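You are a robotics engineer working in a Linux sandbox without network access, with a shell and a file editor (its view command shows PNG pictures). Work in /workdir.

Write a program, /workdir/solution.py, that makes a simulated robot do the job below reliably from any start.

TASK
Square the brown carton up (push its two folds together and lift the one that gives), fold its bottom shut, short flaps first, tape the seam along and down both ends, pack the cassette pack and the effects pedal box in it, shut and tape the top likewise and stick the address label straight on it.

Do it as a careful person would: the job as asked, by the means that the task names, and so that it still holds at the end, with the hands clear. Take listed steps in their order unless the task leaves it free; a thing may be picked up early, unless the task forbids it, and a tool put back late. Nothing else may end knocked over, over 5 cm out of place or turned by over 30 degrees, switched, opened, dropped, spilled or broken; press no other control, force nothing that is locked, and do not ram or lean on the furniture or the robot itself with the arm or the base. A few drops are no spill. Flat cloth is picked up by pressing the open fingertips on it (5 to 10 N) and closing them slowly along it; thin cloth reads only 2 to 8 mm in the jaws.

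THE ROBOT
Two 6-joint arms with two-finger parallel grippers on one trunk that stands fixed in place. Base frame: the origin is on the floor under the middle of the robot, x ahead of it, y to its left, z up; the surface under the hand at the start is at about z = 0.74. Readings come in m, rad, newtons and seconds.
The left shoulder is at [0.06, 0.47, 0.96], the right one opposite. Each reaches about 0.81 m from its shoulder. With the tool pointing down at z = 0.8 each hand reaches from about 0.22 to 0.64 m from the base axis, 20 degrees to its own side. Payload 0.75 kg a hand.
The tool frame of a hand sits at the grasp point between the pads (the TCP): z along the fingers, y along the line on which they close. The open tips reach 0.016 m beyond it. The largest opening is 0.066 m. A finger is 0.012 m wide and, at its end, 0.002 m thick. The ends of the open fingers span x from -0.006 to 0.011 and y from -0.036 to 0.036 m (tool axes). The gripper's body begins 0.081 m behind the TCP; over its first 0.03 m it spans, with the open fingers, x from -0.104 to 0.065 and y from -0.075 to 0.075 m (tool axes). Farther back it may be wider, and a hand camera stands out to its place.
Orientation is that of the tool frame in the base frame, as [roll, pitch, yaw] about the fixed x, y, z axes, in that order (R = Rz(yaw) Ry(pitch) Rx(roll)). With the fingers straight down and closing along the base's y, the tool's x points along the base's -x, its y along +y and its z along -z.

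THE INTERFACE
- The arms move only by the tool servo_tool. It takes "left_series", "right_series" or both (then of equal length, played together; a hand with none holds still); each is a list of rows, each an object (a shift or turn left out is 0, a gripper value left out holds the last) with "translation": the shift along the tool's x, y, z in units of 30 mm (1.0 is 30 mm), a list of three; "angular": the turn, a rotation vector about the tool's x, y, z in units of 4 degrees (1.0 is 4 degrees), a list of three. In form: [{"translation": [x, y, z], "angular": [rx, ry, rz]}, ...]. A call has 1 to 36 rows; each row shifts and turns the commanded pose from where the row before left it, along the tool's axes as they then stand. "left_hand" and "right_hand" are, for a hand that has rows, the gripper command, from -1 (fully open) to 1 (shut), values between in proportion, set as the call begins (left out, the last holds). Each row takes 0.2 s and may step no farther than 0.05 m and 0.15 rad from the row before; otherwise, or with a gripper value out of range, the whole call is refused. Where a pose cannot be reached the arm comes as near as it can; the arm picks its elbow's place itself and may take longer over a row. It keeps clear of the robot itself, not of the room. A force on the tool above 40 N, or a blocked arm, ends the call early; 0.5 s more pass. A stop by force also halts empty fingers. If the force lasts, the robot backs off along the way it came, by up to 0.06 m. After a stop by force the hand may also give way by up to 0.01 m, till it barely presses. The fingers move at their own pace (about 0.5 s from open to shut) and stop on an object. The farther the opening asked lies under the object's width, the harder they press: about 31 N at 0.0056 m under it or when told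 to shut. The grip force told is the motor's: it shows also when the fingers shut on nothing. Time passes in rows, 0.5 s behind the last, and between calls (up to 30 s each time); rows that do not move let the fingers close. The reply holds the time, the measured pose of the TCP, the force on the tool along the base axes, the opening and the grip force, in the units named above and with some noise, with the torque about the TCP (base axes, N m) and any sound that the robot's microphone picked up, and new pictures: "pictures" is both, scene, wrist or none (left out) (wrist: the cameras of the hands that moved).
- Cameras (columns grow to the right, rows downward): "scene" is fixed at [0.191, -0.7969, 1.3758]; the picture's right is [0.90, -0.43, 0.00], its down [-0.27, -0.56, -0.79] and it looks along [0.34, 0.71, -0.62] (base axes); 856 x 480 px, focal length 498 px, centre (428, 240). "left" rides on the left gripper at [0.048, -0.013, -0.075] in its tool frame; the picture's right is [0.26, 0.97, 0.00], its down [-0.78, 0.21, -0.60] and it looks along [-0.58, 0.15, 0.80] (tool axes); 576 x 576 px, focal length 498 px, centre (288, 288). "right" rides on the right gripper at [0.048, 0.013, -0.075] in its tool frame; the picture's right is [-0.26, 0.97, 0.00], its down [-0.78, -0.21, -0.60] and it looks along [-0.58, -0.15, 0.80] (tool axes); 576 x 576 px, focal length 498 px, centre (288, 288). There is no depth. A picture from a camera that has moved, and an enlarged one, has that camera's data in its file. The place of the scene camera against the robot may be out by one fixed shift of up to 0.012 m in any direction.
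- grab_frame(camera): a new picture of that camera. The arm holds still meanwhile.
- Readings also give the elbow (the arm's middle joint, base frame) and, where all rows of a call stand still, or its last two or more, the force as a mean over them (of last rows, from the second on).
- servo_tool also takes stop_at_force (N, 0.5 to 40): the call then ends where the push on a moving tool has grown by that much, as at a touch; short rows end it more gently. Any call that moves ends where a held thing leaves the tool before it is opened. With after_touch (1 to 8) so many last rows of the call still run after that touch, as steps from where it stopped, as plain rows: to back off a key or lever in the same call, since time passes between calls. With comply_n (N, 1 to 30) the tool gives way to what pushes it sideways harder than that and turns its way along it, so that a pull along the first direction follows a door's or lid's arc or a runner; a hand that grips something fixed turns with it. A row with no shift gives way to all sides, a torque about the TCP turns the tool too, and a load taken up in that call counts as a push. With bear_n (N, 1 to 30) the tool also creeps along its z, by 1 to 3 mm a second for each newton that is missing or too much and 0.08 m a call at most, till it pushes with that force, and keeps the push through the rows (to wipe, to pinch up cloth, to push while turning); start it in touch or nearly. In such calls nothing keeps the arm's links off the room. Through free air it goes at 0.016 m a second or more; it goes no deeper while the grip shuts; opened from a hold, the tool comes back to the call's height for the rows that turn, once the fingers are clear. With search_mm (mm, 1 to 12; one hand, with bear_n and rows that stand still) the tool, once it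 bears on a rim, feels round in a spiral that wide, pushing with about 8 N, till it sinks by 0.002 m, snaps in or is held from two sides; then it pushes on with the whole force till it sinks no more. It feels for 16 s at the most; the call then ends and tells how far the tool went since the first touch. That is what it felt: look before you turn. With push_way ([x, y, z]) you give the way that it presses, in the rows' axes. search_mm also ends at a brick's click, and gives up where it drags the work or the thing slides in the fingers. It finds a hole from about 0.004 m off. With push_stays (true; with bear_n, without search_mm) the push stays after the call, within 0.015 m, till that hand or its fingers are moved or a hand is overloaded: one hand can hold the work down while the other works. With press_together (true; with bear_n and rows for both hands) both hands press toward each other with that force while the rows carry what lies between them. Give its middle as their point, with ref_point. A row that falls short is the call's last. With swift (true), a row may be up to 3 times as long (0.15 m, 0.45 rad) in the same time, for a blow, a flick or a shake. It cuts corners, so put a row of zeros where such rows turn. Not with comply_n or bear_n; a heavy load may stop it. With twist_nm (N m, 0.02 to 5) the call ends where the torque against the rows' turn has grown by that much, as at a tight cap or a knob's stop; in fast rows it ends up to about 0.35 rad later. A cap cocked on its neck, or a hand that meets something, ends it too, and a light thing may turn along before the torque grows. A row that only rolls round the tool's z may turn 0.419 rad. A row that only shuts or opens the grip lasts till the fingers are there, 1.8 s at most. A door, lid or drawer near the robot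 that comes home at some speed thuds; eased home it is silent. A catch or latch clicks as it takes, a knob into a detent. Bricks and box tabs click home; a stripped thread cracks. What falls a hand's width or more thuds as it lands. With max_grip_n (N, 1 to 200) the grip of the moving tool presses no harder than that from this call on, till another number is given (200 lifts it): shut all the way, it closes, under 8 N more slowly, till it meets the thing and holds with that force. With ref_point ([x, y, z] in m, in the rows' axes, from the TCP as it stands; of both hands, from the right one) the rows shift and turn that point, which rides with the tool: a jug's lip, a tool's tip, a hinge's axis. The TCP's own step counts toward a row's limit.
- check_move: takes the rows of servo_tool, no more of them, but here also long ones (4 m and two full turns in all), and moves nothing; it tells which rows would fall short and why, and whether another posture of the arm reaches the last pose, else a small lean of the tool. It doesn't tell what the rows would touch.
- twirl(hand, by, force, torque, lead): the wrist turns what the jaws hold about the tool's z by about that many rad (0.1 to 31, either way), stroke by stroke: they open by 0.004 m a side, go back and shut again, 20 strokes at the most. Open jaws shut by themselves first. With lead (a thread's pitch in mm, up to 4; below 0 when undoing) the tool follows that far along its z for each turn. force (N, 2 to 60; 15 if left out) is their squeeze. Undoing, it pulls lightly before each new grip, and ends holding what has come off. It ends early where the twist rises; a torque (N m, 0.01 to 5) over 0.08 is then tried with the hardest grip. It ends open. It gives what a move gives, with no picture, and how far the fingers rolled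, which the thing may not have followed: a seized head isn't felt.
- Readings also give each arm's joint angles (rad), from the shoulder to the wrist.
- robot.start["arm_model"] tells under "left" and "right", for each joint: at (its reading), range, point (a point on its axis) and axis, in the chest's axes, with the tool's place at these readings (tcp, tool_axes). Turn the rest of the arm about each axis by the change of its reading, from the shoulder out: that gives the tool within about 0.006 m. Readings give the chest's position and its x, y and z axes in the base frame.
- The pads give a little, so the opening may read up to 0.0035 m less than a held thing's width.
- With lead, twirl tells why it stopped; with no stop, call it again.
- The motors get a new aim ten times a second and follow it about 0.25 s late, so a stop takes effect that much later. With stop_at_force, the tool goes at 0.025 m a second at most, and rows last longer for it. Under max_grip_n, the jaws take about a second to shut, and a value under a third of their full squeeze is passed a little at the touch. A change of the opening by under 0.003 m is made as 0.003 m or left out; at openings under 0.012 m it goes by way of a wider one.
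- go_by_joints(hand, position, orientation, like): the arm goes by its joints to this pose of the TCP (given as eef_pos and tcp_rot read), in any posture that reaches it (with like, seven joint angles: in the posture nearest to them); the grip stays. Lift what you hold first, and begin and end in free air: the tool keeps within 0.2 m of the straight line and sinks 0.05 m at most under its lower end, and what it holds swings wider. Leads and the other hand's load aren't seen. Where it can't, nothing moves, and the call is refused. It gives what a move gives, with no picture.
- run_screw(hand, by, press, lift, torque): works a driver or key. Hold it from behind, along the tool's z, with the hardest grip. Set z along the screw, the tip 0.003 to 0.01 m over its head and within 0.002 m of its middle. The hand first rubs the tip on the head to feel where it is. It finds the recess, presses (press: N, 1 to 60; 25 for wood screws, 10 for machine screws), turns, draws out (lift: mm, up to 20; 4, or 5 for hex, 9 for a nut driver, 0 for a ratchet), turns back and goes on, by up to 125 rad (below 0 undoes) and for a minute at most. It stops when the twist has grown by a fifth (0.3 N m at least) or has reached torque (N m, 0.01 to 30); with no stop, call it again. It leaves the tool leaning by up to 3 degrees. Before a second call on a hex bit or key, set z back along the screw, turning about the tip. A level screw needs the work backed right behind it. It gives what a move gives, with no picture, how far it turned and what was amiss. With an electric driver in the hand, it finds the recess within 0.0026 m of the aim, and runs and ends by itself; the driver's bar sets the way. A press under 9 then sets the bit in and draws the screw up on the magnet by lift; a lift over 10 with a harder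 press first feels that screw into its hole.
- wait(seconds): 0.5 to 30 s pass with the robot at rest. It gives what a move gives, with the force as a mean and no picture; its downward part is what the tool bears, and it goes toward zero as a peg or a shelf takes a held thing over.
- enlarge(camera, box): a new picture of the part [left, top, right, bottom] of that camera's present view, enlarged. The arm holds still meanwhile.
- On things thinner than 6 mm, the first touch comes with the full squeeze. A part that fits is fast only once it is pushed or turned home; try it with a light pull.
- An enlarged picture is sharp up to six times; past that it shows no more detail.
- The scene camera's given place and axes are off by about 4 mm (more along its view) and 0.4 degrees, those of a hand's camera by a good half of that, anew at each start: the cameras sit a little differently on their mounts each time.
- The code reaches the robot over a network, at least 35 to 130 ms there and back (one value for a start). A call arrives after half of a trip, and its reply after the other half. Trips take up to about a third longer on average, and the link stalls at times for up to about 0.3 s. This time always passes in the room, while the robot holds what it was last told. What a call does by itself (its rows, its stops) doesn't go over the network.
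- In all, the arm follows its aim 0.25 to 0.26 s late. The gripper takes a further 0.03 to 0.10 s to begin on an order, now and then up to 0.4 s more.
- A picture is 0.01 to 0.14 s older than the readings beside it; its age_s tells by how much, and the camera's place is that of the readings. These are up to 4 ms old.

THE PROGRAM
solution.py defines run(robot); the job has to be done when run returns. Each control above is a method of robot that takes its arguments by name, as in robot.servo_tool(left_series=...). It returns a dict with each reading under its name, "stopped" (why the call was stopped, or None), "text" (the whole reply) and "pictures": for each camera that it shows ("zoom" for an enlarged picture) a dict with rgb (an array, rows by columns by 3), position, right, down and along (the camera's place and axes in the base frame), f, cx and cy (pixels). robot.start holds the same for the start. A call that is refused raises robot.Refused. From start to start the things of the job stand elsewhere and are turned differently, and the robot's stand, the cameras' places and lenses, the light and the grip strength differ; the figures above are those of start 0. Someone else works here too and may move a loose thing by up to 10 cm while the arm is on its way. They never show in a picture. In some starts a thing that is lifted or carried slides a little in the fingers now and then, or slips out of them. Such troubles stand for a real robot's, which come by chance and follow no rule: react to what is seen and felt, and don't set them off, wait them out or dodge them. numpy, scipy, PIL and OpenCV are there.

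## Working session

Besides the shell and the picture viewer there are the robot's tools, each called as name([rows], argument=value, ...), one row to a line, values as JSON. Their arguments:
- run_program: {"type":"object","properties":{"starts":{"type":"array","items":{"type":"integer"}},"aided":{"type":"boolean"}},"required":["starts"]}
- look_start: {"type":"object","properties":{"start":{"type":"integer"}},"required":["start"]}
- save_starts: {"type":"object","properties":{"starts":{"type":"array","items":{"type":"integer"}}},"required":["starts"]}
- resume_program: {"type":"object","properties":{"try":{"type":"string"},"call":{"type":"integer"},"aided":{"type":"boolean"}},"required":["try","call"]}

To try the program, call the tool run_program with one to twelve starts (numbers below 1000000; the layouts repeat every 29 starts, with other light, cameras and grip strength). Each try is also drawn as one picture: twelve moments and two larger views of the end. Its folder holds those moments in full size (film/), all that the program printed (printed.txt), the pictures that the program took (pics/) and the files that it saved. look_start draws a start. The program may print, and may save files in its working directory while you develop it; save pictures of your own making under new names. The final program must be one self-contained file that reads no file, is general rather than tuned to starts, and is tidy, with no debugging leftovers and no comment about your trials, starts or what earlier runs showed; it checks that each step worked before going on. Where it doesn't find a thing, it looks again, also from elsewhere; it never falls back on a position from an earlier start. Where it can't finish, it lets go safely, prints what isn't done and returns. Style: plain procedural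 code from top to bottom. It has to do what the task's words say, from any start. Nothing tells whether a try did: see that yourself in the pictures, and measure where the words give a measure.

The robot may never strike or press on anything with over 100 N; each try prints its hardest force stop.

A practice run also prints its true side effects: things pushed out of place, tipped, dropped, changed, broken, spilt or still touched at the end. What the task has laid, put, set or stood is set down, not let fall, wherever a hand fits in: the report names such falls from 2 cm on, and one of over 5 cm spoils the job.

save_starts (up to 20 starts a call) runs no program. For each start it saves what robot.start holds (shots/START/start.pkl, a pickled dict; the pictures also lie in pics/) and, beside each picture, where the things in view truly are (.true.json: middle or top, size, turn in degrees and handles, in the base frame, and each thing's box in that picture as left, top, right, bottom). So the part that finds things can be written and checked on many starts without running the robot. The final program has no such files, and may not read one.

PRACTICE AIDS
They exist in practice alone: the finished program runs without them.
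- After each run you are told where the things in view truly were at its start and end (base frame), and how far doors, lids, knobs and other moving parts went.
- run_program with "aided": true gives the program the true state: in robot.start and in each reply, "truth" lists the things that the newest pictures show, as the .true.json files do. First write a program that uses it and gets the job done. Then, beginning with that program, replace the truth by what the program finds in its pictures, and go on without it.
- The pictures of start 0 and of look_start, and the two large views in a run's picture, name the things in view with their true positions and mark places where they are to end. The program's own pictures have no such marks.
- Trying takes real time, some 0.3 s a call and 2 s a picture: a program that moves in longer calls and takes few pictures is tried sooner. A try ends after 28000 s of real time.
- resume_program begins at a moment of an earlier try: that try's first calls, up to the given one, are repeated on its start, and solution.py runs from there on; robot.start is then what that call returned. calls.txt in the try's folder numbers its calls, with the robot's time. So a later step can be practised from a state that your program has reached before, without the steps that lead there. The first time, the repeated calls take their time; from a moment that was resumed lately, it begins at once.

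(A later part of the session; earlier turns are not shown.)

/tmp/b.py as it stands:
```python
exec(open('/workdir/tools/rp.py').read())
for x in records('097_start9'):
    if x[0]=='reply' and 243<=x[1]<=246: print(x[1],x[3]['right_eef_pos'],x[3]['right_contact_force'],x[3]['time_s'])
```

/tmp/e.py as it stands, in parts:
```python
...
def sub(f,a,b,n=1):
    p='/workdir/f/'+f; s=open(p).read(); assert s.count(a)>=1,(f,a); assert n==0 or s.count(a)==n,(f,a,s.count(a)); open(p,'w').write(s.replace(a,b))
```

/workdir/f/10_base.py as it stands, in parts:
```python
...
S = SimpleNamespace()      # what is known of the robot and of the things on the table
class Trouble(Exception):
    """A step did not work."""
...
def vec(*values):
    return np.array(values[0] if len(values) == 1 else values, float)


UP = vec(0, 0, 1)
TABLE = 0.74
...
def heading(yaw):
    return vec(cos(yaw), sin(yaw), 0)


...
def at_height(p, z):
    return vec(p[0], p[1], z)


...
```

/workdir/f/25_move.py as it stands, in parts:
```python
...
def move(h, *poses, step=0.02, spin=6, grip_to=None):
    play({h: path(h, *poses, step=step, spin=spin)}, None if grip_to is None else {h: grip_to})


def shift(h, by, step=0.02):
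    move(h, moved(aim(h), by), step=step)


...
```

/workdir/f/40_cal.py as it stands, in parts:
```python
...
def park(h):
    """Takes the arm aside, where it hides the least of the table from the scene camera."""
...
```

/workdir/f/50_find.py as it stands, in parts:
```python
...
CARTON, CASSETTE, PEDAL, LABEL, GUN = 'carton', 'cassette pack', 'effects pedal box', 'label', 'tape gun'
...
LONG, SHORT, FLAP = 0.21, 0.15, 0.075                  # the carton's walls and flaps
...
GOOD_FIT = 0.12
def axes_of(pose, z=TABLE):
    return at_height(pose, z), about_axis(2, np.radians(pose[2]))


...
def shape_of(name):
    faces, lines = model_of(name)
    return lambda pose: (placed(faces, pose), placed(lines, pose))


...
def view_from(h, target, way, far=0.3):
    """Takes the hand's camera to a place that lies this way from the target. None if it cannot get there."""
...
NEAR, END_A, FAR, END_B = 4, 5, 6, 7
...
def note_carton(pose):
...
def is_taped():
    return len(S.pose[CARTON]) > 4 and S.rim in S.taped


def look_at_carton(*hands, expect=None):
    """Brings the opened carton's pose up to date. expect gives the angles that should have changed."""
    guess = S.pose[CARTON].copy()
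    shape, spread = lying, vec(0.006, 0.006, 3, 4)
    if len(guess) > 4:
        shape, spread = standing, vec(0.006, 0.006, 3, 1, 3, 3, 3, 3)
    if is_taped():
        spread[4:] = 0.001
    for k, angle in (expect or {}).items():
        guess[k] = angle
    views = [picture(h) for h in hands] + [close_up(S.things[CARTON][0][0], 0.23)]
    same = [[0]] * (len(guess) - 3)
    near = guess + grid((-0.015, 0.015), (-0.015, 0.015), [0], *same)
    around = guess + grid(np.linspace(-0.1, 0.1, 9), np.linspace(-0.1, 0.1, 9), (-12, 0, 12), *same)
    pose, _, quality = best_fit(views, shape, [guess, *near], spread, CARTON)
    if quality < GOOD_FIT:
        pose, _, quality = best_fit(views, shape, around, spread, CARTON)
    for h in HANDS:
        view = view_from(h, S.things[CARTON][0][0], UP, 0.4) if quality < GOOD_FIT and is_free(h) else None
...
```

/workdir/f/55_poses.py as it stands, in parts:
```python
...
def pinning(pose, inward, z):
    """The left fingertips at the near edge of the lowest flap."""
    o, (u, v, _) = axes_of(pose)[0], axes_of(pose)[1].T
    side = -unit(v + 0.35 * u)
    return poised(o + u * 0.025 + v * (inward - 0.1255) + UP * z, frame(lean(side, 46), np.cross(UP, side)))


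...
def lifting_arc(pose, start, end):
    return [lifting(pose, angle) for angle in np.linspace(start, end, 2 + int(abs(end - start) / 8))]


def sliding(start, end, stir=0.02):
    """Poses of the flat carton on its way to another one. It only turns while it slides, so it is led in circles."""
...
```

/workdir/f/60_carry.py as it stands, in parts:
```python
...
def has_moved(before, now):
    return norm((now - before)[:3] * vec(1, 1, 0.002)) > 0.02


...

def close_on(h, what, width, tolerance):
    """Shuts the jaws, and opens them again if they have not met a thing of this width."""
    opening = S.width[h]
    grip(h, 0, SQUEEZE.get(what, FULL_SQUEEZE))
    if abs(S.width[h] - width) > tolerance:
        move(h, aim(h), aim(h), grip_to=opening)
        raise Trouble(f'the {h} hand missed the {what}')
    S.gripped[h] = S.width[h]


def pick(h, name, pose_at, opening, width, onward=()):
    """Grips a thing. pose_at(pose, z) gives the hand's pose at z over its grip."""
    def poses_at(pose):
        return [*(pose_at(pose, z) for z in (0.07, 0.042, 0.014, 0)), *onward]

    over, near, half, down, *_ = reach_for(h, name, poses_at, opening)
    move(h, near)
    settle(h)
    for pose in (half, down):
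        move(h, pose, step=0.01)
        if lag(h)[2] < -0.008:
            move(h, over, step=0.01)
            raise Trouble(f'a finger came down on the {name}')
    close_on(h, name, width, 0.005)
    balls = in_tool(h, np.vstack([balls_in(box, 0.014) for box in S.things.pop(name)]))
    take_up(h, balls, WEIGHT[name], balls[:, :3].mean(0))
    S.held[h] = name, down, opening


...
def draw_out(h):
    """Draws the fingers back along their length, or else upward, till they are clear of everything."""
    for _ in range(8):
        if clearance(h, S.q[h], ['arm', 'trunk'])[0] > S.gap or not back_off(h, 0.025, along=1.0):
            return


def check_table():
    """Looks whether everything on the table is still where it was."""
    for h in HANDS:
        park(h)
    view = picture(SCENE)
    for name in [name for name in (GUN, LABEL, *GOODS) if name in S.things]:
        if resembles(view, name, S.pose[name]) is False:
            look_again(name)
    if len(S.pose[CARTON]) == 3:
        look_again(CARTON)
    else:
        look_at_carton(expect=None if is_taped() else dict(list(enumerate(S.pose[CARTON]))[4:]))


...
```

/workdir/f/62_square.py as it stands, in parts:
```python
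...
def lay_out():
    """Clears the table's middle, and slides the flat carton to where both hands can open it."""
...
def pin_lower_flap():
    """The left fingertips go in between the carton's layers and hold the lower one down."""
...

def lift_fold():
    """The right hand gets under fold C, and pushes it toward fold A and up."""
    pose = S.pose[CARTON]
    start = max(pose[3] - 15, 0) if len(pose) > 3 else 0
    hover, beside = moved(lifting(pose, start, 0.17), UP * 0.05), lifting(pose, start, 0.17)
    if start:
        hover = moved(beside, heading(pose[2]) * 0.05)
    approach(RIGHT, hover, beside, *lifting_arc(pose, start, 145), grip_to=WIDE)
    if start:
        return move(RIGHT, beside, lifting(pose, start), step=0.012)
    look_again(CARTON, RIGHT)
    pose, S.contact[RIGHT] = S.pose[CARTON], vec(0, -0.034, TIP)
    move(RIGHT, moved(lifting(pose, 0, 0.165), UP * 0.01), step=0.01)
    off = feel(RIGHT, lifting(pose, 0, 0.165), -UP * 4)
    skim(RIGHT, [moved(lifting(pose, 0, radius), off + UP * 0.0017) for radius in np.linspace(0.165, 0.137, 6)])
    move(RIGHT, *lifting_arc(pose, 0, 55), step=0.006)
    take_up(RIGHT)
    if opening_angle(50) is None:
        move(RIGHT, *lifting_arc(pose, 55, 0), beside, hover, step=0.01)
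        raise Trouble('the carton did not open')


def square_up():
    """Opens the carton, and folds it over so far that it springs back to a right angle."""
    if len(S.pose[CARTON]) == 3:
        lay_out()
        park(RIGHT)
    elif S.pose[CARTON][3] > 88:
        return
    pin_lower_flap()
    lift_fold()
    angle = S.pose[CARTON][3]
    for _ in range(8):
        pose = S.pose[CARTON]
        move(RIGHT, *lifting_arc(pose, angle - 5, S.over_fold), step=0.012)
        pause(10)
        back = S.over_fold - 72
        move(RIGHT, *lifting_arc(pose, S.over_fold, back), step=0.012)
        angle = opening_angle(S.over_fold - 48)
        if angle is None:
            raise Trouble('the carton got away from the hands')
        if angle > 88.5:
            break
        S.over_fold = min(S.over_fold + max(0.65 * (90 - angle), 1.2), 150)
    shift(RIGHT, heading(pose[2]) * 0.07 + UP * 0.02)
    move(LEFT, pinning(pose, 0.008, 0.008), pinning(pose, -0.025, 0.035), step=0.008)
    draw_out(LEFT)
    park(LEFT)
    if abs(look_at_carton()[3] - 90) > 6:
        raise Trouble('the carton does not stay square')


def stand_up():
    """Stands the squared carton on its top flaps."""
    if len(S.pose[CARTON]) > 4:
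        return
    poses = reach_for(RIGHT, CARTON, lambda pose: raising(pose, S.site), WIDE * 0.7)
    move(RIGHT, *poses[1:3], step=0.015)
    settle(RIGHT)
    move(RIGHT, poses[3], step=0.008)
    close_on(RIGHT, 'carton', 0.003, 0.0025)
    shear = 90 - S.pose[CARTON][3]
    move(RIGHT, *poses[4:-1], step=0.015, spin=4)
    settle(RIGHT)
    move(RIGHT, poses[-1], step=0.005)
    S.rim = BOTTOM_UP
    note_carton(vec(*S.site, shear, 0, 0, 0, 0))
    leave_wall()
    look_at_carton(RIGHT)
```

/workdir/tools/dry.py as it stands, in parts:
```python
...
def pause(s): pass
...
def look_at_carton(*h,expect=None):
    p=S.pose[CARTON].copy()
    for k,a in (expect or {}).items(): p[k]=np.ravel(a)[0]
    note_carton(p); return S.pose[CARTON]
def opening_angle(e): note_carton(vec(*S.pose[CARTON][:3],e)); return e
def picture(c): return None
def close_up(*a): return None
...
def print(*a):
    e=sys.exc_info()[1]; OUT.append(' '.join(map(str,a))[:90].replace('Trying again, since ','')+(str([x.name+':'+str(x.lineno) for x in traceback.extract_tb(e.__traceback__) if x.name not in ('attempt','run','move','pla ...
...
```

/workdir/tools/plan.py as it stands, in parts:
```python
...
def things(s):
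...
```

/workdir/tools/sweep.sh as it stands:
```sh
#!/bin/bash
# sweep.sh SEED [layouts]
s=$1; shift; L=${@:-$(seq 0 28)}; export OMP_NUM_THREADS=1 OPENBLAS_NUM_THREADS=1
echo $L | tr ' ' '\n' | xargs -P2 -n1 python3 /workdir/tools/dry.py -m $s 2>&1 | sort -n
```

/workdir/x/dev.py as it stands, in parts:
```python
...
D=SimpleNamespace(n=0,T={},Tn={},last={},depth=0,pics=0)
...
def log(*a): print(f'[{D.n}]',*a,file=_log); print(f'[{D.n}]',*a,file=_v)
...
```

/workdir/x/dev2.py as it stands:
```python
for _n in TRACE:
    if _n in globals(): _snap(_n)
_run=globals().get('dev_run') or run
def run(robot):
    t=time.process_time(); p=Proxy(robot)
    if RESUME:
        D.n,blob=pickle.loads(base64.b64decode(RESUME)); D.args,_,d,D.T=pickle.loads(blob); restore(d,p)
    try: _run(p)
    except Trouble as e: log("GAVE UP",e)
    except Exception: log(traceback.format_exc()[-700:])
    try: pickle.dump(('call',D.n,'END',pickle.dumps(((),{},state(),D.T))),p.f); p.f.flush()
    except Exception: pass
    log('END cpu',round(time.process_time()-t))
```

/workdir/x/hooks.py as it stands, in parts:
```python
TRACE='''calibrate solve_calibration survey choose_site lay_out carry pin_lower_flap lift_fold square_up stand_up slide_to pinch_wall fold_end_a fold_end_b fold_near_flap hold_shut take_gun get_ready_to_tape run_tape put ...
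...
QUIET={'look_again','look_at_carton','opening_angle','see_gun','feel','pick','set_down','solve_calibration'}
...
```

View /workdir/view/a.png

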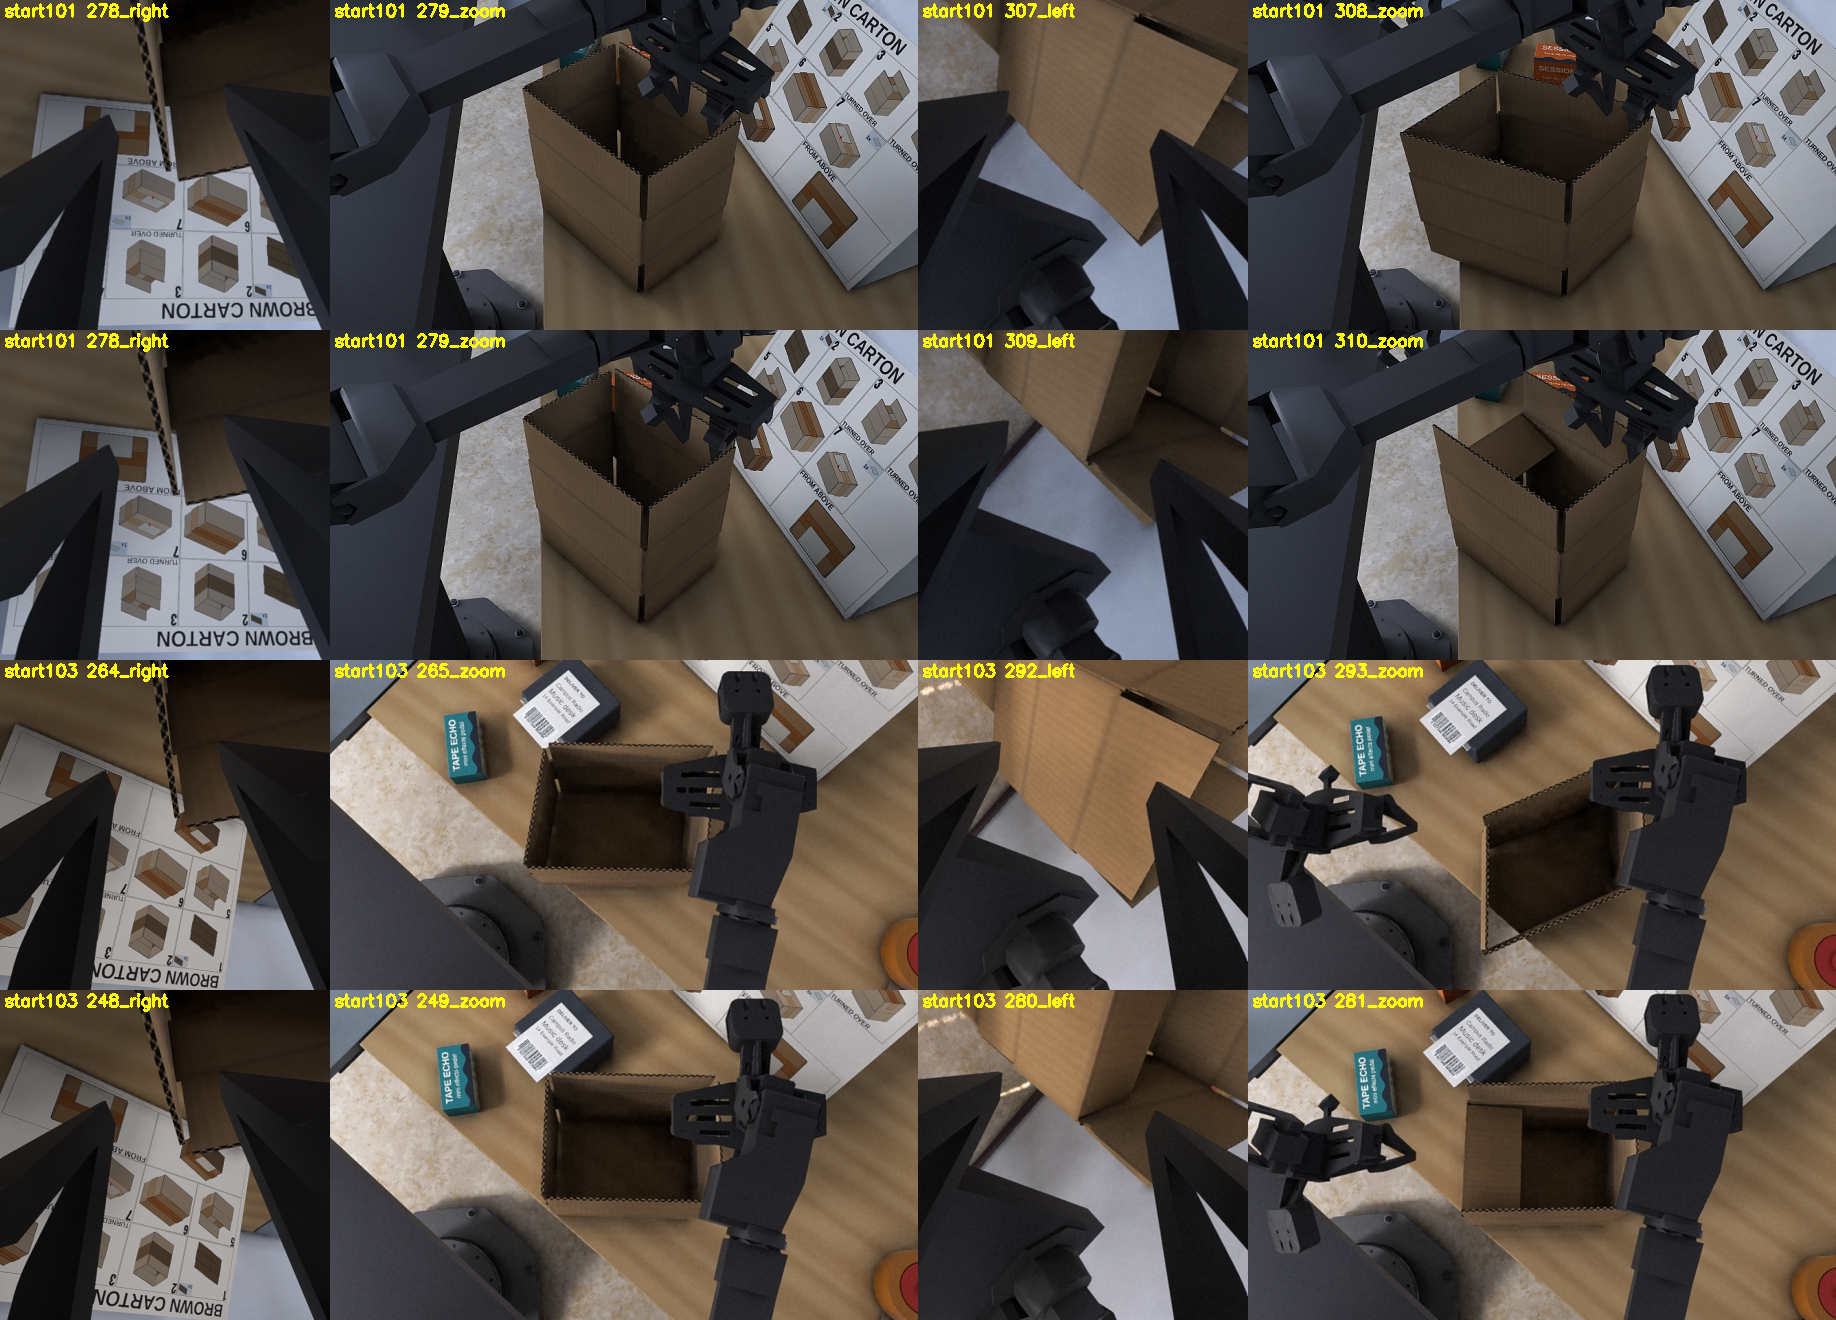

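```bash
cd /workdir; python3 - <<'E'
import re,glob
for d in sorted(glob.glob('runs/1[12][0-9]_*')):
    try: L=open(d+'/log.txt').read().split('\n')
    except: continue
    a=[re.search(r'angle ([\d.]+) over ([\d.]+).*lw(\d+)',l) for l in L]; a=[m.groups() for m in a if m]
    st=[re.search(r'carton \[.*?\] \[\s*\S+\s+(\S+).*z0.866.*lw(\d+)',l) for l in L]; st=[m.groups() for m in st if m]
    if len(a)>1: print(d[5:],' '.join(f'{float(o):.0f}:{float(x):.0f}/{t}' for x,o,t in a[1:]),'| standing',' '.join(f'{90+float(s):.0f}/{t}' for s,t in st[:4]))
E
```

```text
111_start30 120:74/73 131:90/88 | standing 88/88 88/88 87/88 88/88
111_start42 120:76/75 129:89/89 | standing 89/88 88/88 89/89 89/89
111_start74 120:78/76 128:87/85 130:85/87 133:93/92 | standing 88/90 90/90 88/88 87/88
111_start78 120:76/76 129:89/88 | standing 88/87 87/87 88/89 89/89
113_start29 120:75/75 130:90/89 | standing 89/89 90/89 88/89 88/89
113_start34 120:75/75 130:92/89 | standing 88/88 88/88 87/87 87/87
119_start31 120:78/74 128:86/82 130:88/84 132:89/85 | standing 95/84 96/84 93/84 91/84
119_start32 120:75/75 130:89/90 | standing 90/89 90/89 89/88 89/88
119_start35 120:74/75 131:92/92 | standing 89/90 89/90 88/88 88/88
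119_start36 120:73/73 131:88/88 132:91/91 | standing 89/89 90/89 88/88 87/88
120_start33 120:77/73 128:84/81 132:88/86 134:93/92 | standing 88/90 89/90 89/89 89/89
120_start35 120:74/75 130:91/90 | standing 89/89 90/89 89/88 88/88
120_start37 120:76/75 129:89/89 | standing 89/89 89/89 89/89 89/89
120_start39 120:75/75 130:90/89 | standing 88/88 88/88 88/89 87/88
120_start40 120:76/75 129:88/87 130:88/90 132:93/92 | standing 88/90 89/90 87/88 87/88
120_start41 120:73/72 131:87/87 133:90/89 | standing 89/88 88/88 87/88 87/88
123_start40 120:76/76 129:87/88 131:93/92 | standing 88/90 89/90 89/89 88/89
123_start43 120:77/75 129:89/87 | standing 87/86 87/86 88/87 88/87
123_start44 120:76/75 129:87/87 131:92/91 | standing 89/89 89/89 90/89 90/89
123_start46 120:74/74 130:88/88 131:90/90 | standing 89/89 89/89 89/88 88/88
126_start47 120:74/75 130:88/88 132:90/91 | standing 88/90 89/90 88/88 88/88
126_start48 120:74/74 130:88/89 132:93/92 | standing 96/90 95/90 92/88 91/88
126_start50 120:79/76 127:84/82 131:89/90 | standing 90/89 90/89 90/88 90/88
126_start51 120:78/76 128:87/86 130:89/88 | standing 89/87 88/87 89/89 89/89
126_start52 120:74/74 130:88/88 131:91/90 | standing 89/89 90/89 89/89 89/89
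126_start53 120:75/73 130:88/86 131:88/86 132:91/88 | standing 88/88 88/88 88/88 88/88
127_start53 120:74/73 130:91/88 | standing 88/88 88/88 88/87 87/87
127_start54 120:74/73 131:89/89 | standing 90/88 88/88 88/88 88/88
127_start55 120:74/74 131:90/89 | standing 89/88 88/88 89/88 89/88
127_start56 120:74/72 131:89/88 | standing 89/88 89/88 89/88 88/88
127_start57 120:75/75 130:88/87 | standing 88/87 87/87 88/87 87/87
127_start67 120:74/74 130:89/87 | standing 89/87 88/87 88/88 87/88
129_start100 120:75/75 130:91/90 | standing 88/89 89/89 89/89
129_start101 120:75/70 130:88/84 131:91/87 | standing 86/86 86/86 88/87
129_start103 120:80/75 127:81/80 133:90/92 | standing 88/90 90/90 87/88
```

```bash
cd /workdir; for r in 119_start31 126_start48; do echo == $r; grep -E "angle|carton \[" runs/$r/log.txt | grep -v "see carton" | sed -n 1,14p | cut -c1-150; done
```

```text
== 119_start31
[196]       angle 55.3 over 120 q0.27 err [4. 2.] 0 z0.742 tilt0 lw54 
[200]       angle 77.6 over 120 q0.33 err [ 0. -6.] 0 z0.742 tilt0 lw74 
[204]       angle 86.3 over 128.0 q0.31 err [ -1. -10.] 0 z0.742 tilt0 lw82 
[208]       angle 88.2 over 130.4 q0.31 err [ -1. -10.] 0 z0.742 tilt0 lw84 
[212]       angle 88.6 over 131.6 q0.31 err [-0. -8.] 0 z0.742 tilt0 lw85 
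[218]       carton [ 0.494 -0.123] [-115.   87.] q0.27 err [ 1. -5.] 0 z0.742 tilt0 lw85 
[224]       carton [ 0.497 -0.118] [-115.   85.] q0.32 err [4. 0.] 0 z0.742 tilt0 lw85 
[240]       carton [ 0.46  -0.161] [130.   5.   0.  -3.  -1.   4.] q0.15 err [ 7. -5.] 0 z0.866 tilt90 lw84 f0 l0 b0 r0
[244]       carton [ 0.46  -0.161] [130.   6.   1.  -4.  -1.   6.] q0.14 err [ 7. -6.] -0 z0.866 tilt90 lw84 f0 l0 b0 r0
[255]       carton [ 0.447 -0.148] [130.   3.   1.  -3.  -1.   4.] q0.14 err [ 5. -3.] 0 z0.866 tilt90 lw84 f0 l0 b0 r0
[259]       carton [ 0.446 -0.143] [130.   1.   1.  -1.   1.   5.] q0.15 err [5. 3.] -0 z0.866 tilt90 lw84 f0 l0 b0 r0
[287]       carton [ 0.433 -0.14 ] [134.   2.   1.  97.  -0.   5.] q0.19 err [-6. 11.] 1 z0.866 tilt90 lw86 f0 l0 b-1 r134
[292]       carton [ 0.442 -0.149] [133.  -0.   2.  96.  -1.   7.] q0.24 err [2. 1.] 0 z0.866 tilt90 lw87 f0 l0 b-1 r132
[322]       carton [ 0.441 -0.151] [133.  -2.   1.  94.  45.  86.] q0.30 err [3. 2.] 0 z0.866 tilt90 lw88 f43 l88 b-1 r102
== 126_start48
[160]       angle 55.8 over 120 q0.29 err [4. 4.] 1 z0.742 tilt0 lw55 
[164]       angle 74.0 over 120 q0.28 err [4. 5.] 1 z0.742 tilt0 lw74 
[168]       angle 88.0 over 130.4 q0.31 err [4. 6.] 1 z0.742 tilt0 lw89 
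[172]       angle 92.7 over 131.7 q0.32 err [3. 1.] 1 z0.742 tilt0 lw92 
[178]       carton [ 0.519 -0.127] [-119.   86.] q0.29 err [12. 16.] 1 z0.742 tilt0 lw92 
[185]       carton [ 0.523 -0.116] [-119.   82.] q0.30 err [16. 27.] 1 z0.742 tilt0 lw92 
[200]       carton [ 0.456 -0.147] [130.   6.  -5.  -4.   5.   6.] q0.14 err [17. -1.] -0 z0.866 tilt90 lw90 f0 l0 b0 r0
[204]       carton [ 0.451 -0.142] [130.   5.  -6.  -2.   4.   2.] q0.15 err [12.  5.] -0 z0.866 tilt90 lw90 f0 l0 b0 r0
[232]       carton [ 0.452 -0.141] [128.   2.  -5.  99.   7.   1.] q0.17 err [10.  7.] -3 z0.866 tilt90 lw88 f0 l0 b0 r100
[236]       carton [ 0.453 -0.141] [128.   1.  -2.  98.   8.   2.] q0.21 err [11.  7.] -3 z0.866 tilt90 lw88 f0 l0 b0 r100
[246]       carton [ 0.458 -0.171] [129.   1.  -3.  96.   6.   2.] q0.22 err [10.  8.] -2 z0.866 tilt90 lw87 f0 l0 b0 r100
[251]       carton [ 0.456 -0.173] [131.  -2.  -3.  94.   3.   2.] q0.30 err [6. 8.] 0 z0.866 tilt90 lw87 f0 l0 b0 r100
[276]       carton [ 0.453 -0.175] [131.  -3.  -1.  98.  46.  91.] q0.30 err [2. 6.] 1 z0.866 tilt90 lw88 f44 l88 b0 r100
[280]       carton [ 0.452 -0.176] [130.  -3.   0.  96.  44.  92.] q0.30 err [2. 5.] 0 z0.866 tilt90 lw88 f44 l88 b0 r100
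```

```bash
cd /workdir; grep -l "slipped" runs/*/log.txt runs/*/printed.txt 2>/dev/null | tr '\n' ' '; echo; grep -H "TROUBLE" runs/1[012][0-9]_*/log.txt | grep -i "slipped" | cut -c1-200; sed -n 128,149p runs/128_start100/calls.txt | tr '\n' ';'; echo; awk -F'[][]' '$2>=123 && $2<=152' runs/129_start100/verbose.txt | cut -c1-150
```

```text
runs/120_start40/log.txt runs/126_start48/log.txt runs/120_start40/printed.txt runs/126_start48/printed.txt runs/128_start100/printed.txt runs/128_start102/printed.txt 
runs/120_start40/log.txt:[151]      TROUBLE something slipped out of the left hand ['set_down:1931', 'haul:1915', 'move:413', 'play:2624', 'play:396', 'was_stopped:360', 'check_grips:352']
runs/126_start48/log.txt:[551]     TROUBLE something slipped out of the right hand ['take_gun:2340', 'move:413', 'play:2656', 'play:396', 'was_stopped:360', 'check_grips:352']
runs/126_start48/log.txt:[595]     TROUBLE something slipped out of the right hand ['take_gun:2340', 'move:413', 'play:2656', 'play:396', 'was_stopped:360', 'check_grips:352']
128 196.1 s go_by_joints;129 196.2 s grab_frame;130 196.2 s enlarge;131 197.5 s servo_tool;132 198.4 s servo_tool;133 199.6 s servo_tool;134 200.6 s servo_tool;135 202.1 s servo_tool;136 206.2 s servo_tool;137 207.2 s servo_tool;138 208.1 s servo_tool;139 209.8 s go_by_joints;140 211.5 s go_by_joints;141 211.6 s grab_frame;142 211.7 s enlarge;143 212.7 s enlarge;144 228.6 s servo_tool;145 229.9 s go_by_joints;146 231.2 s go_by_joints;147 232.6 s go_by_joints;148 232.6 s grab_frame;149 232.7 s enlarge;
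[123]  > locate tape gun
[123]  > locate carton
[123]  > locate label
[123]  > locate effects pedal box
[123]  > locate cassette pack
[123] > choose_site
[123]       site [  0.45  -0.15 130.  ] edges 0.196 0.304 car [ 2.2 -0.4  0.4] cas [ 4.3  0.8 -0.8] eff [2.5 0.4 0.6] lab [2.7 1.  0. ] tap [ 2.4 -1.4
[123] > open_carton
[123]  > square_up
[123]   > lay_out
[123]       place cas None 25 [ 0.665  0.211 -4.727]
[123]    > carry cassette pack
[123]     > pick left cassette pack 0.066 0.0525
[124]     approach 538 l [0.398 0.47  1.042] lag [-1.7  0.  -0.9] F [0. 0. 0.] [-2.  0.  0.] w 66.0
[127]      > look_again cassette pack left
[129]       see cassette [  0.521   0.017 171.222] err [ 3.4 -0.1 -0.8] q0.39
[130]     pick 1924 l [0.512 0.018 0.842] lag [-0.9 -0.  -2.6] F [0. 0. 0.] [ 0. -1.  2.] w 66.0
[131]     settle 465 l [0.512 0.018 0.842] lag [-0.7 -0.1 -2.1] F [0. 0. 0.] [ 2. -1.  2.] w 66.0
[132]     settle 472 l [0.512 0.018 0.839] lag [-0.7 -0.7  0.6] F [0. 0. 0.] [ 1. -1.  3.] w 66.0
[133]     pick 1927 l [0.512 0.018 0.812] lag [-0.2 -0.1 -0.3] F [0. 0. 0.] [ 0. -2.  1.] w 66.0
[134]     pick 1927 l [0.511 0.019 0.797] lag [ 0.5 -1.   0.6] F [0. 0. 0.] [-1.  1.  2.] w 66.0
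[135]     close_on 1911 l [0.51  0.019 0.792] lag [ 1.4 -1.4  5.6] F [0. 0. 0.] [-3.  6.  3.] w 54.0
[135]     > set_down left
[136]     haul 1943 l [0.655 0.211 0.897] lag [-0.2  1.   0.8] F [0. 0. 0.] [-10.   5.  -3.] w 54.0
[137]     set_down 1960 l [0.655 0.214 0.822] lag [-0.2 -1.8  0.4] F [0. 0. 0.] [ 2. -0. -0.] w 54.0
[138]     settle 465 l [0.655 0.213 0.822] lag [-0.1 -1.5  0.8] F [0. 0. 0.] [ 2. -1.  0.] w 54.0
[139]     settle 472 l [0.654 0.215 0.818] lag [ 1.4 -2.8  4.5] F [0. 0. 0.] [-9.  6. -2.] w 54.0
[140]     settle 472 l [0.655 0.211 0.82 ] lag [0.4 0.3 3. ] F [0. 0. 0.] [-9.  5. -1.] w 54.0
[141]     settle 472 l [0.654 0.211 0.819] lag [1.6 0.6 3.2] F [0. 0. 0.] [-2.  1. -5.] w 54.0
[142]     lower 1952 l [0.655 0.21  0.812] lag [0.  1.3 1.5] F [0. 0. 0.] [ 1. -1.  1.] w 53.8
[143]     lower 1952 l [0.654 0.211 0.804] lag [1.1 0.9 4.4] F [0. 0. 0.] [-2.  1.  0.] w 53.8
[144]     lower 1952 l [0.655 0.21  0.801] lag [-0.3  1.6  2.2] F [0. 0. 0.] [ 3. -2. -0.] w 53.8
[145]     lower 1952 l [0.655 0.21  0.798] lag [-0.4  1.4  1.3] F [0. 0. 0.] [ 2. -2. -0.] w 53.8
[146]     lower 1952 l [0.655 0.21  0.795] lag [-0.3  1.4  0.8] F [0. 0. 0.] [1. 0. 0.] w 53.8
[147]     set_down 1967 l [0.653 0.211 0.796] lag [2.  0.4 1.5] F [0. 0. 0.] [ 9. -5. -3.] w 65.8
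[148]     set_down 1968 l [0.655 0.21  0.865] lag [-0.2  1.3  2.1] F [0. 0. 0.] [-1.  0. -3.] w 65.8
[148]      > look_again cassette pack left
[150]       see cassette [  0.666   0.206 175.004] err [ 2.9 -1.3  0. ] q0.41
```

```bash
cd /workdir; sed -n 134,139p runs/129_start100/calls.txt | tr '\n' ';'; echo; awk -F'[][]' '$2>=146 && $2<=162' runs/120_start40/verbose.txt | cut -c1-170 | grep -v "^\[[0-9]*\] *>" ; grep -n "151\b\|150\b" runs/120_start40/calls.txt | head -3;  awk -F'[][]' '$2>=549 && $2<=552 || $2>=593 && $2<=596' runs/126_start48/verbose.txt | cut -c1-170| grep -v "^\[[0-9]*\] *>"; ls runs/128_start102/pics/*.png | xargs -n1 basename | sed 's/.png//' | sed -n 28,50p | tr '\n' ' '
```

```text
134 192.7 s servo_tool;135 194.2 s servo_tool;136 198.6 s servo_tool;137 200.0 s servo_tool;138 200.9 s servo_tool;139 202.3 s servo_tool;
[146]     settle 473 l [0.368 0.111 0.813] lag [ 1.6 -0.5  2. ] F [0. 0. 0.] [ 0.  1. -4.] w 66.0
[147]     settle 473 l [0.37  0.111 0.815] lag [-0.6 -1.  -0.3] F [0. 0. 0.] [-0. -0. -2.] w 66.0
[148]     pick 1899 l [0.371 0.109 0.79 ] lag [-0.9  1.6 -3.1] F [0. 0. 0.] [ 1. -2.  2.] w 66.0
[149]     pick 1899 l [0.37  0.109 0.776] lag [-0.5  1.1 -2.8] F [0. 0. 0.] [ 1. -2.  3.] w 66.0
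[150]     close_on 1883 l [0.37  0.11  0.774] lag [ 0.1  0.4 -0.7] F [0. 0. 0.] [0. 1. 6.] w 51.0
[151]   !! servo_tool stopped in row 7 (left hand): the held thing left the tool; the comman
[151]     haul 1915 l [0.417 0.126 0.817] lag [0. 0. 0.] F [0. 0. 0.] [ 3. -2.  1.] w 16.3
[151]      TROUBLE something slipped out of the left hand ['set_down:1931', 'haul:1915', 'move:413', 'play:2624', 'play:396', 'was_stopped:360', 'check_grips:352']
[152]     let_go 1976 l [0.418 0.126 0.817] lag [-0.1 -0.3  0.2] F [0. 0. 0.] [ 3. -2.  0.] w 0.0
[153]     let_go 1976 r [ 0.34  -0.662  1.039] lag [ 0.1 -0.   0.1] F [0. 0. 0.] [ 3. -2.  2.] w 66.0
[154]     let_go 1990 l [0.417 0.126 0.816] lag [0.8 0.  0.4] F [0. 0. 0.] [ 1. -1.  0.] w 20.1
[155]     back_off 1246 l [0.414 0.128 0.834] lag [ 2.9 -2.5  7.9] F [0. 0. 0.] [-0.  1. -3.] w 20.1
[159]       see carton [  0.489  -0.13  -94.503] err [ 0.7 -1.8  0.5] q0.30
[159]       place eff None 30 [0.414 0.144 8.176]
[160]     approach 539 l [0.396 0.47  1.04 ] lag [ 1.2 -0.   1.1] F [0. 0. 0.] [ 3. -0.  1.] w 66.0
150:150 231.0 s servo_tool
151:151 232.1 s servo_tool
[549]     pick 1918 r [ 0.576 -0.528  0.765] lag [-0.3  0.4  0.3] F [0. 0. 0.] [-4. -0.  3.] w 49.8
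[550]     close_on 1902 r [ 0.576 -0.528  0.764] lag [-0.8  0.4  0.8] F [0. 0. 0.] [-6.  1.  5.] w 21.9
[551]   !! servo_tool stopped in row 6 (right hand): the held thing left the tool; the comma
[551]     take_gun 2340 r [ 0.579 -0.528  0.83 ] lag [0. 0. 0.] F [0. 0. 0.] [-1.  0.  0.] w 0.0
[551]     TROUBLE something slipped out of the right hand ['take_gun:2340', 'move:413', 'play:2656', 'play:396', 'was_stopped:360', 'check_grips:352']
[552]     let_go 1995 l [ 0.41  -0.124  0.936] lag [-0.   0.2 -0. ] F [0. 0. 0.] [ 2. -3.  2.] w 49.6
[593]     pick 1918 r [ 0.576 -0.529  0.766] lag [-1.1  2.  -0.8] F [0. 0. 0.] [-4.  0.  3.] w 49.8
[594]     close_on 1902 r [ 0.576 -0.529  0.766] lag [-1.6  1.9 -0.5] F [0. 0. 0.] [-4. -1.  2.] w 21.9
[595]   !! servo_tool stopped in row 9 (right hand): the held thing left the tool; the comma
[595]     take_gun 2340 r [ 0.544 -0.519  0.848] lag [0. 0. 0.] F [0. 0. 0.] [-0. -1.  0.] w 0.0
[595]     TROUBLE something slipped out of the right hand ['take_gun:2340', 'move:413', 'play:2656', 'play:396', 'was_stopped:360', 'check_grips:352']
[595] GAVE 
[596]     let_go 1995 l [ 0.412 -0.125  0.937] lag [-0.1  0.  -0. ] F [0. 0. 0.] [ 3. -5.  2.] w 49.6
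142_right 149_right 157_scene 162_left 163_zoom 175_right 176_zoom 188_zoom 194_zoom 199_zoom 204_zoom 212_zoom 218_right 219_zoom 233_right 234_zoom 237_right 238_zoom 271_left 272_zoom 275_right 276_zoom 289_right 
```

```bash
cd /workdir; cat > /tmp/fix.py <<'E'
exec(open('/workdir/tools/e.py').read())
s=open('/workdir/f/62_square.py').read()
a=s.index('def opening_angle'); b=s.index('def lift_fold')
s=s[:a]+'''def opening_angle(expected, view):
    """How far the picture shows the lying carton to be open, or None if it does not look open."""
    place = S.pose[CARTON][:3]
    guesses = [vec(*(place + heading(place[2]) * along), expected + by)
               for along in (0, -0.015, 0.015) for by in (-20, -10, 0, 10, 20) if expected + by > 15]
    pose, _, quality = best_fit([view], lying, guesses, (0.005, 0.005, 2, 4), CARTON)
    if quality < GOOD_FIT or pose[3] < 15:
        return None
    note_carton(pose)
    return pose[3]


def from_afar():
    return close_up(at_height(S.pose[CARTON], TABLE + 0.07), 0.25)


def look_inside(expected):
    """Measures the opening angle with a look into the near end: from elsewhere, leaning looks like sliding."""
    note_carton(vec(*S.pose[CARTON][:3], expected))
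    middle, R = axes_of(S.pose[CARTON], TABLE + SHORT / 2)
    for way in ((0.3, -1, 0.8), (0.6, -1, 1.2)):
        view = view_from(RIGHT, middle + R @ vec(0.01, -0.1, 0), R @ vec(way), 0.34)
        if view and opening_angle(expected, view):
            return S.pose[CARTON][3]
    if opening_angle(expected, from_afar()) is None:
        raise Trouble('the carton got away from the hands')
    return S.pose[CARTON][3]


'''+s[b:]
a=s.index('def square_up'); b=s.index('def stand_up')
s=s[:a]+'''def square_up():
    """Opens the carton, and folds it over so far that it springs back to a right angle."""
    if len(S.pose[CARTON]) == 3:
        lay_out()
    elif look_inside(S.pose[CARTON][3]) > 88:
        return
    park(RIGHT)
    pin_lower_flap()
    for _ in range(8):
        lift_fold()
        pose = S.pose[CARTON]
        move(RIGHT, *lifting_arc(pose, pose[3] - 5, S.over_fold), step=0.012)
        pause(10)
        move(RIGHT, *lifting_arc(pose, S.over_fold, S.over_fold - 72), step=0.012)
        shift(RIGHT, heading(pose[2]) * 0.07 + UP * 0.02)
        angle = look_inside(S.over_fold - 45)
        if angle > 89:
            break
        S.over_fold = min(S.over_fold + max(0.65 * (90.5 - angle), 1.2), 150)
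    park(RIGHT)
    move(LEFT, pinning(pose, 0.008, 0.008), pinning(pose, -0.025, 0.035), step=0.008)
    draw_out(LEFT)
    park(LEFT)
    if look_inside(angle) < 87:
        raise Trouble('the carton does not stay square')


'''+s[b:]
s=s.replace('if opening_angle(50) is None:','if opening_angle(50, from_afar()) is None:').replace('shear = 90 - S.pose[CARTON][3]','shear = S.pose[CARTON][3] - 91')
open('/workdir/f/62_square.py','w').write(s)
sub('50_find.py','''    shape, spread = lying, vec(0.006, 0.006, 3, 4)
    if len(guess) > 4:
        shape, spread = standing, vec(0.006, 0.006, 3, 1, 3, 3, 3, 3)
''','''    shape, spread = lying, vec(0.006, 0.006, 3, 0.4)
    if len(guess) > 4:
        shape, spread = standing, vec(0.006, 0.006, 3, 1, 3, 3, 3, 3)
''')
sub('50_find.py','''        guess[k] = angle
''','''        guess[k], spread[k] = angle, 3
''')
sub('60_carry.py','''        look_at_carton(expect=None if is_taped() else dict(list(enumerate(S.pose[CARTON]))[4:]))''',
'''        angles = [3] if len(S.pose[CARTON]) == 4 else [] if is_taped() else [NEAR, END_A, FAR, END_B]
        look_at_carton(expect={k: S.pose[CARTON][k] for k in angles})''')
sub('60_carry.py','''def close_on(h, what''','''def has_shifted(name, h):
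    """Whether a last look, with the fingers already round a thing, shows it farther along than it was."""
    pose, shape, spread = S.pose[name], shape_of(name), (0.004, 0.004, 3)
    views = [picture(h), close_up(S.things[name][0][0], 0.25 if name == GUN else 0.16)]
    others = [pose + heading(pose[2]) * side * by for side in (1, -1) for by in (0.025, 0.04, 0.055, 0.07)]
    here, there = fit(views, shape, pose, spread, name), best_fit(views, shape, others, spread, name)
    return has_moved(pose, there[0]) and there[1] > here[1] + 2


def close_on(h, what''')
sub('60_carry.py','''    close_on(h, name, width, 0.005)
''','''    if has_shifted(name, h):
        move(h, over, step=0.01)
        raise Trouble(f'the {name} is not where it was')
    close_on(h, name, width, 0.005)
''')
E
python3 /tmp/fix.py; cat >> x/hooks.py <<'E'
_bf2=best_fit
def _hs(r,name,h): log('      shifted',name[:3],r,'there',D.lastbf[0]-S.pose[name],round(D.lastbf[1],1),'here',round(D.here,1)); return r
def best_fit(*a,**k): D.here=getattr(D,'lastfit',(0,0))[1]; D.lastbf=r=_bf2(*a,**k); return r
_f2=fit
def fit(*a,**k): D.lastfit=r=_f2(*a,**k); return r
TRACE+=['has_shifted','look_inside']; QUIET|={'has_shifted','look_inside'}; AFTER.update(has_shifted=_hs)
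E
sed -i 's/^def opening_angle(e): .*/def opening_angle(e,v): note_carton(vec(*S.pose[CARTON][:3],e)); return e\ndef has_shifted(*a): return False/; s/^def picture(c): return None/def picture(c): return 1/' tools/dry.py
time timeout 550 tools/sweep.sh 1 13 14 16 19 0 2 5 8 | cut -c1-330
```

```text
0 [  0.45  -0.15 130.  ] 35s casl effl casl | arm=-6@run_tape:l | 
2 [  0.45  -0.15 130.  ] 28s effl effl casl | trunk=5@roll_gun:r arm=-6@run_tape:l | 
5 [  0.45  -0.15 130.  ] 25s effl effl casl | arm=-6@run_tape:l | 
8 [  0.45  -0.15 130.  ] 28s effl effl casl | arm=-6@run_tape:l | 
13 [  0.45  -0.15 130.  ] 38s casr effl | arm=-6@run_tape:l | 
14 [  0.45  -0.15 130.  ] 24s casl effl casl | trunk=5@roll_gun:r arm=-6@run_tape:l | 
16 [  0.445  -0.165 130.   ] 20s effl casl | arm=-6@run_tape:l | 
19 [  0.45  -0.15 130.  ] 24s effl casl | arm=-6@run_tape:l | 
real	2m2.560s
user	3m23.790s
sys	0m1.403s
```

```bash
cd /workdir; ls; ls f bak x tools; wc -l f/*; cat x/short.py; cat b.py
```

```text
__pycache__
b.py
bak
exp
f
mk.sh
pics
runs
shots
solution.py
src
start0
tools
view
x
bak:
01
02
03
04
05
06
07
08
09
10

f:
10_base.py
20_arm.py
25_move.py
30_see.py
40_cal.py
50_find.py
55_poses.py
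58_places.py
60_carry.py
62_square.py
64_fold.py
66_tape.py
68_pack.py
90_run.py

tools:
cal.py
cal2.py
cal3.py
coll.py
colr.py
dev.py
dry.py
e.py
fplan.py
fr.py
last.sh
lay.py
lg.sh
lplan.py
ls.sh
mont.py
moved.py
ov.py
pics.py
plan.py
rd.py
rp.py
st.py
stiff.py
stiff2.py
stiff3.py
sweep.sh
top.py
tplan.py
tplan2.py
upics.py
v1.py
v2.py
w1.py
w2.py

x:
a.py
b.py
c1.py
c2.py
dev.py
dev2.py
hooks.py
id.py
pb.py
q1.py
q2.py
q3.py
short.py
   116 f/10_base.py
   154 f/20_arm.py
   292 f/25_move.py
   250 f/30_see.py
   181 f/40_cal.py
   411 f/50_find.py
   224 f/55_poses.py
   253 f/58_places.py
   200 f/60_carry.py
   130 f/62_square.py
   134 f/64_fold.py
   116 f/66_tape.py
   144 f/68_pack.py
    45 f/90_run.py
  2650 total
def dev_run(robot):
    wake(robot); get_to_know_the_table(); open_carton(); attempt(fold_end_a, tries=1)
#!/usr/bin/env python3
# b.py [-r RUN NAME[:k]] extra files   |   b.py final
import sys,glob,pickle,base64,py_compile
a=sys.argv[1:]; s=''.join(open(f).read() for f in sorted(glob.glob('/workdir/f/*.py')))
def records(run):
    f=open(glob.glob(f'/workdir/runs/{run}*')[0]+'/rec.pkl','rb')
    try:
        while True: yield pickle.load(f)
    except EOFError: pass
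if a!=['final']:
    res=''
    if a and a[0]=='-r':
        name,k=(a[2].split(':')+['0'])[:2]; got=[x for x in records(a[1]) if x[0]=='call' and x[2]==name][int(k)]
        res=base64.b64encode(pickle.dumps((got[1],got[3]))).decode(); print('resume at call',len(open(glob.glob(f'/workdir/runs/{a[1]}*')[0]+'/calls.txt').readlines())-sum(x[0]=='reply' and x[1]>got[1] for x in records(a[1])),'(own count',got[1],')'); a=a[3:]
    s+=open('/workdir/x/dev.py').read()+open('/workdir/x/hooks.py').read()+''.join(open('/workdir/'+f).read() for f in a)+f'RESUME={res!r}\n'+open('/workdir/x/dev2.py').read()
open('/workdir/solution.py','w').write(s.rstrip('\n')+'\n'); py_compile.compile('/workdir/solution.py',doraise=True)
```

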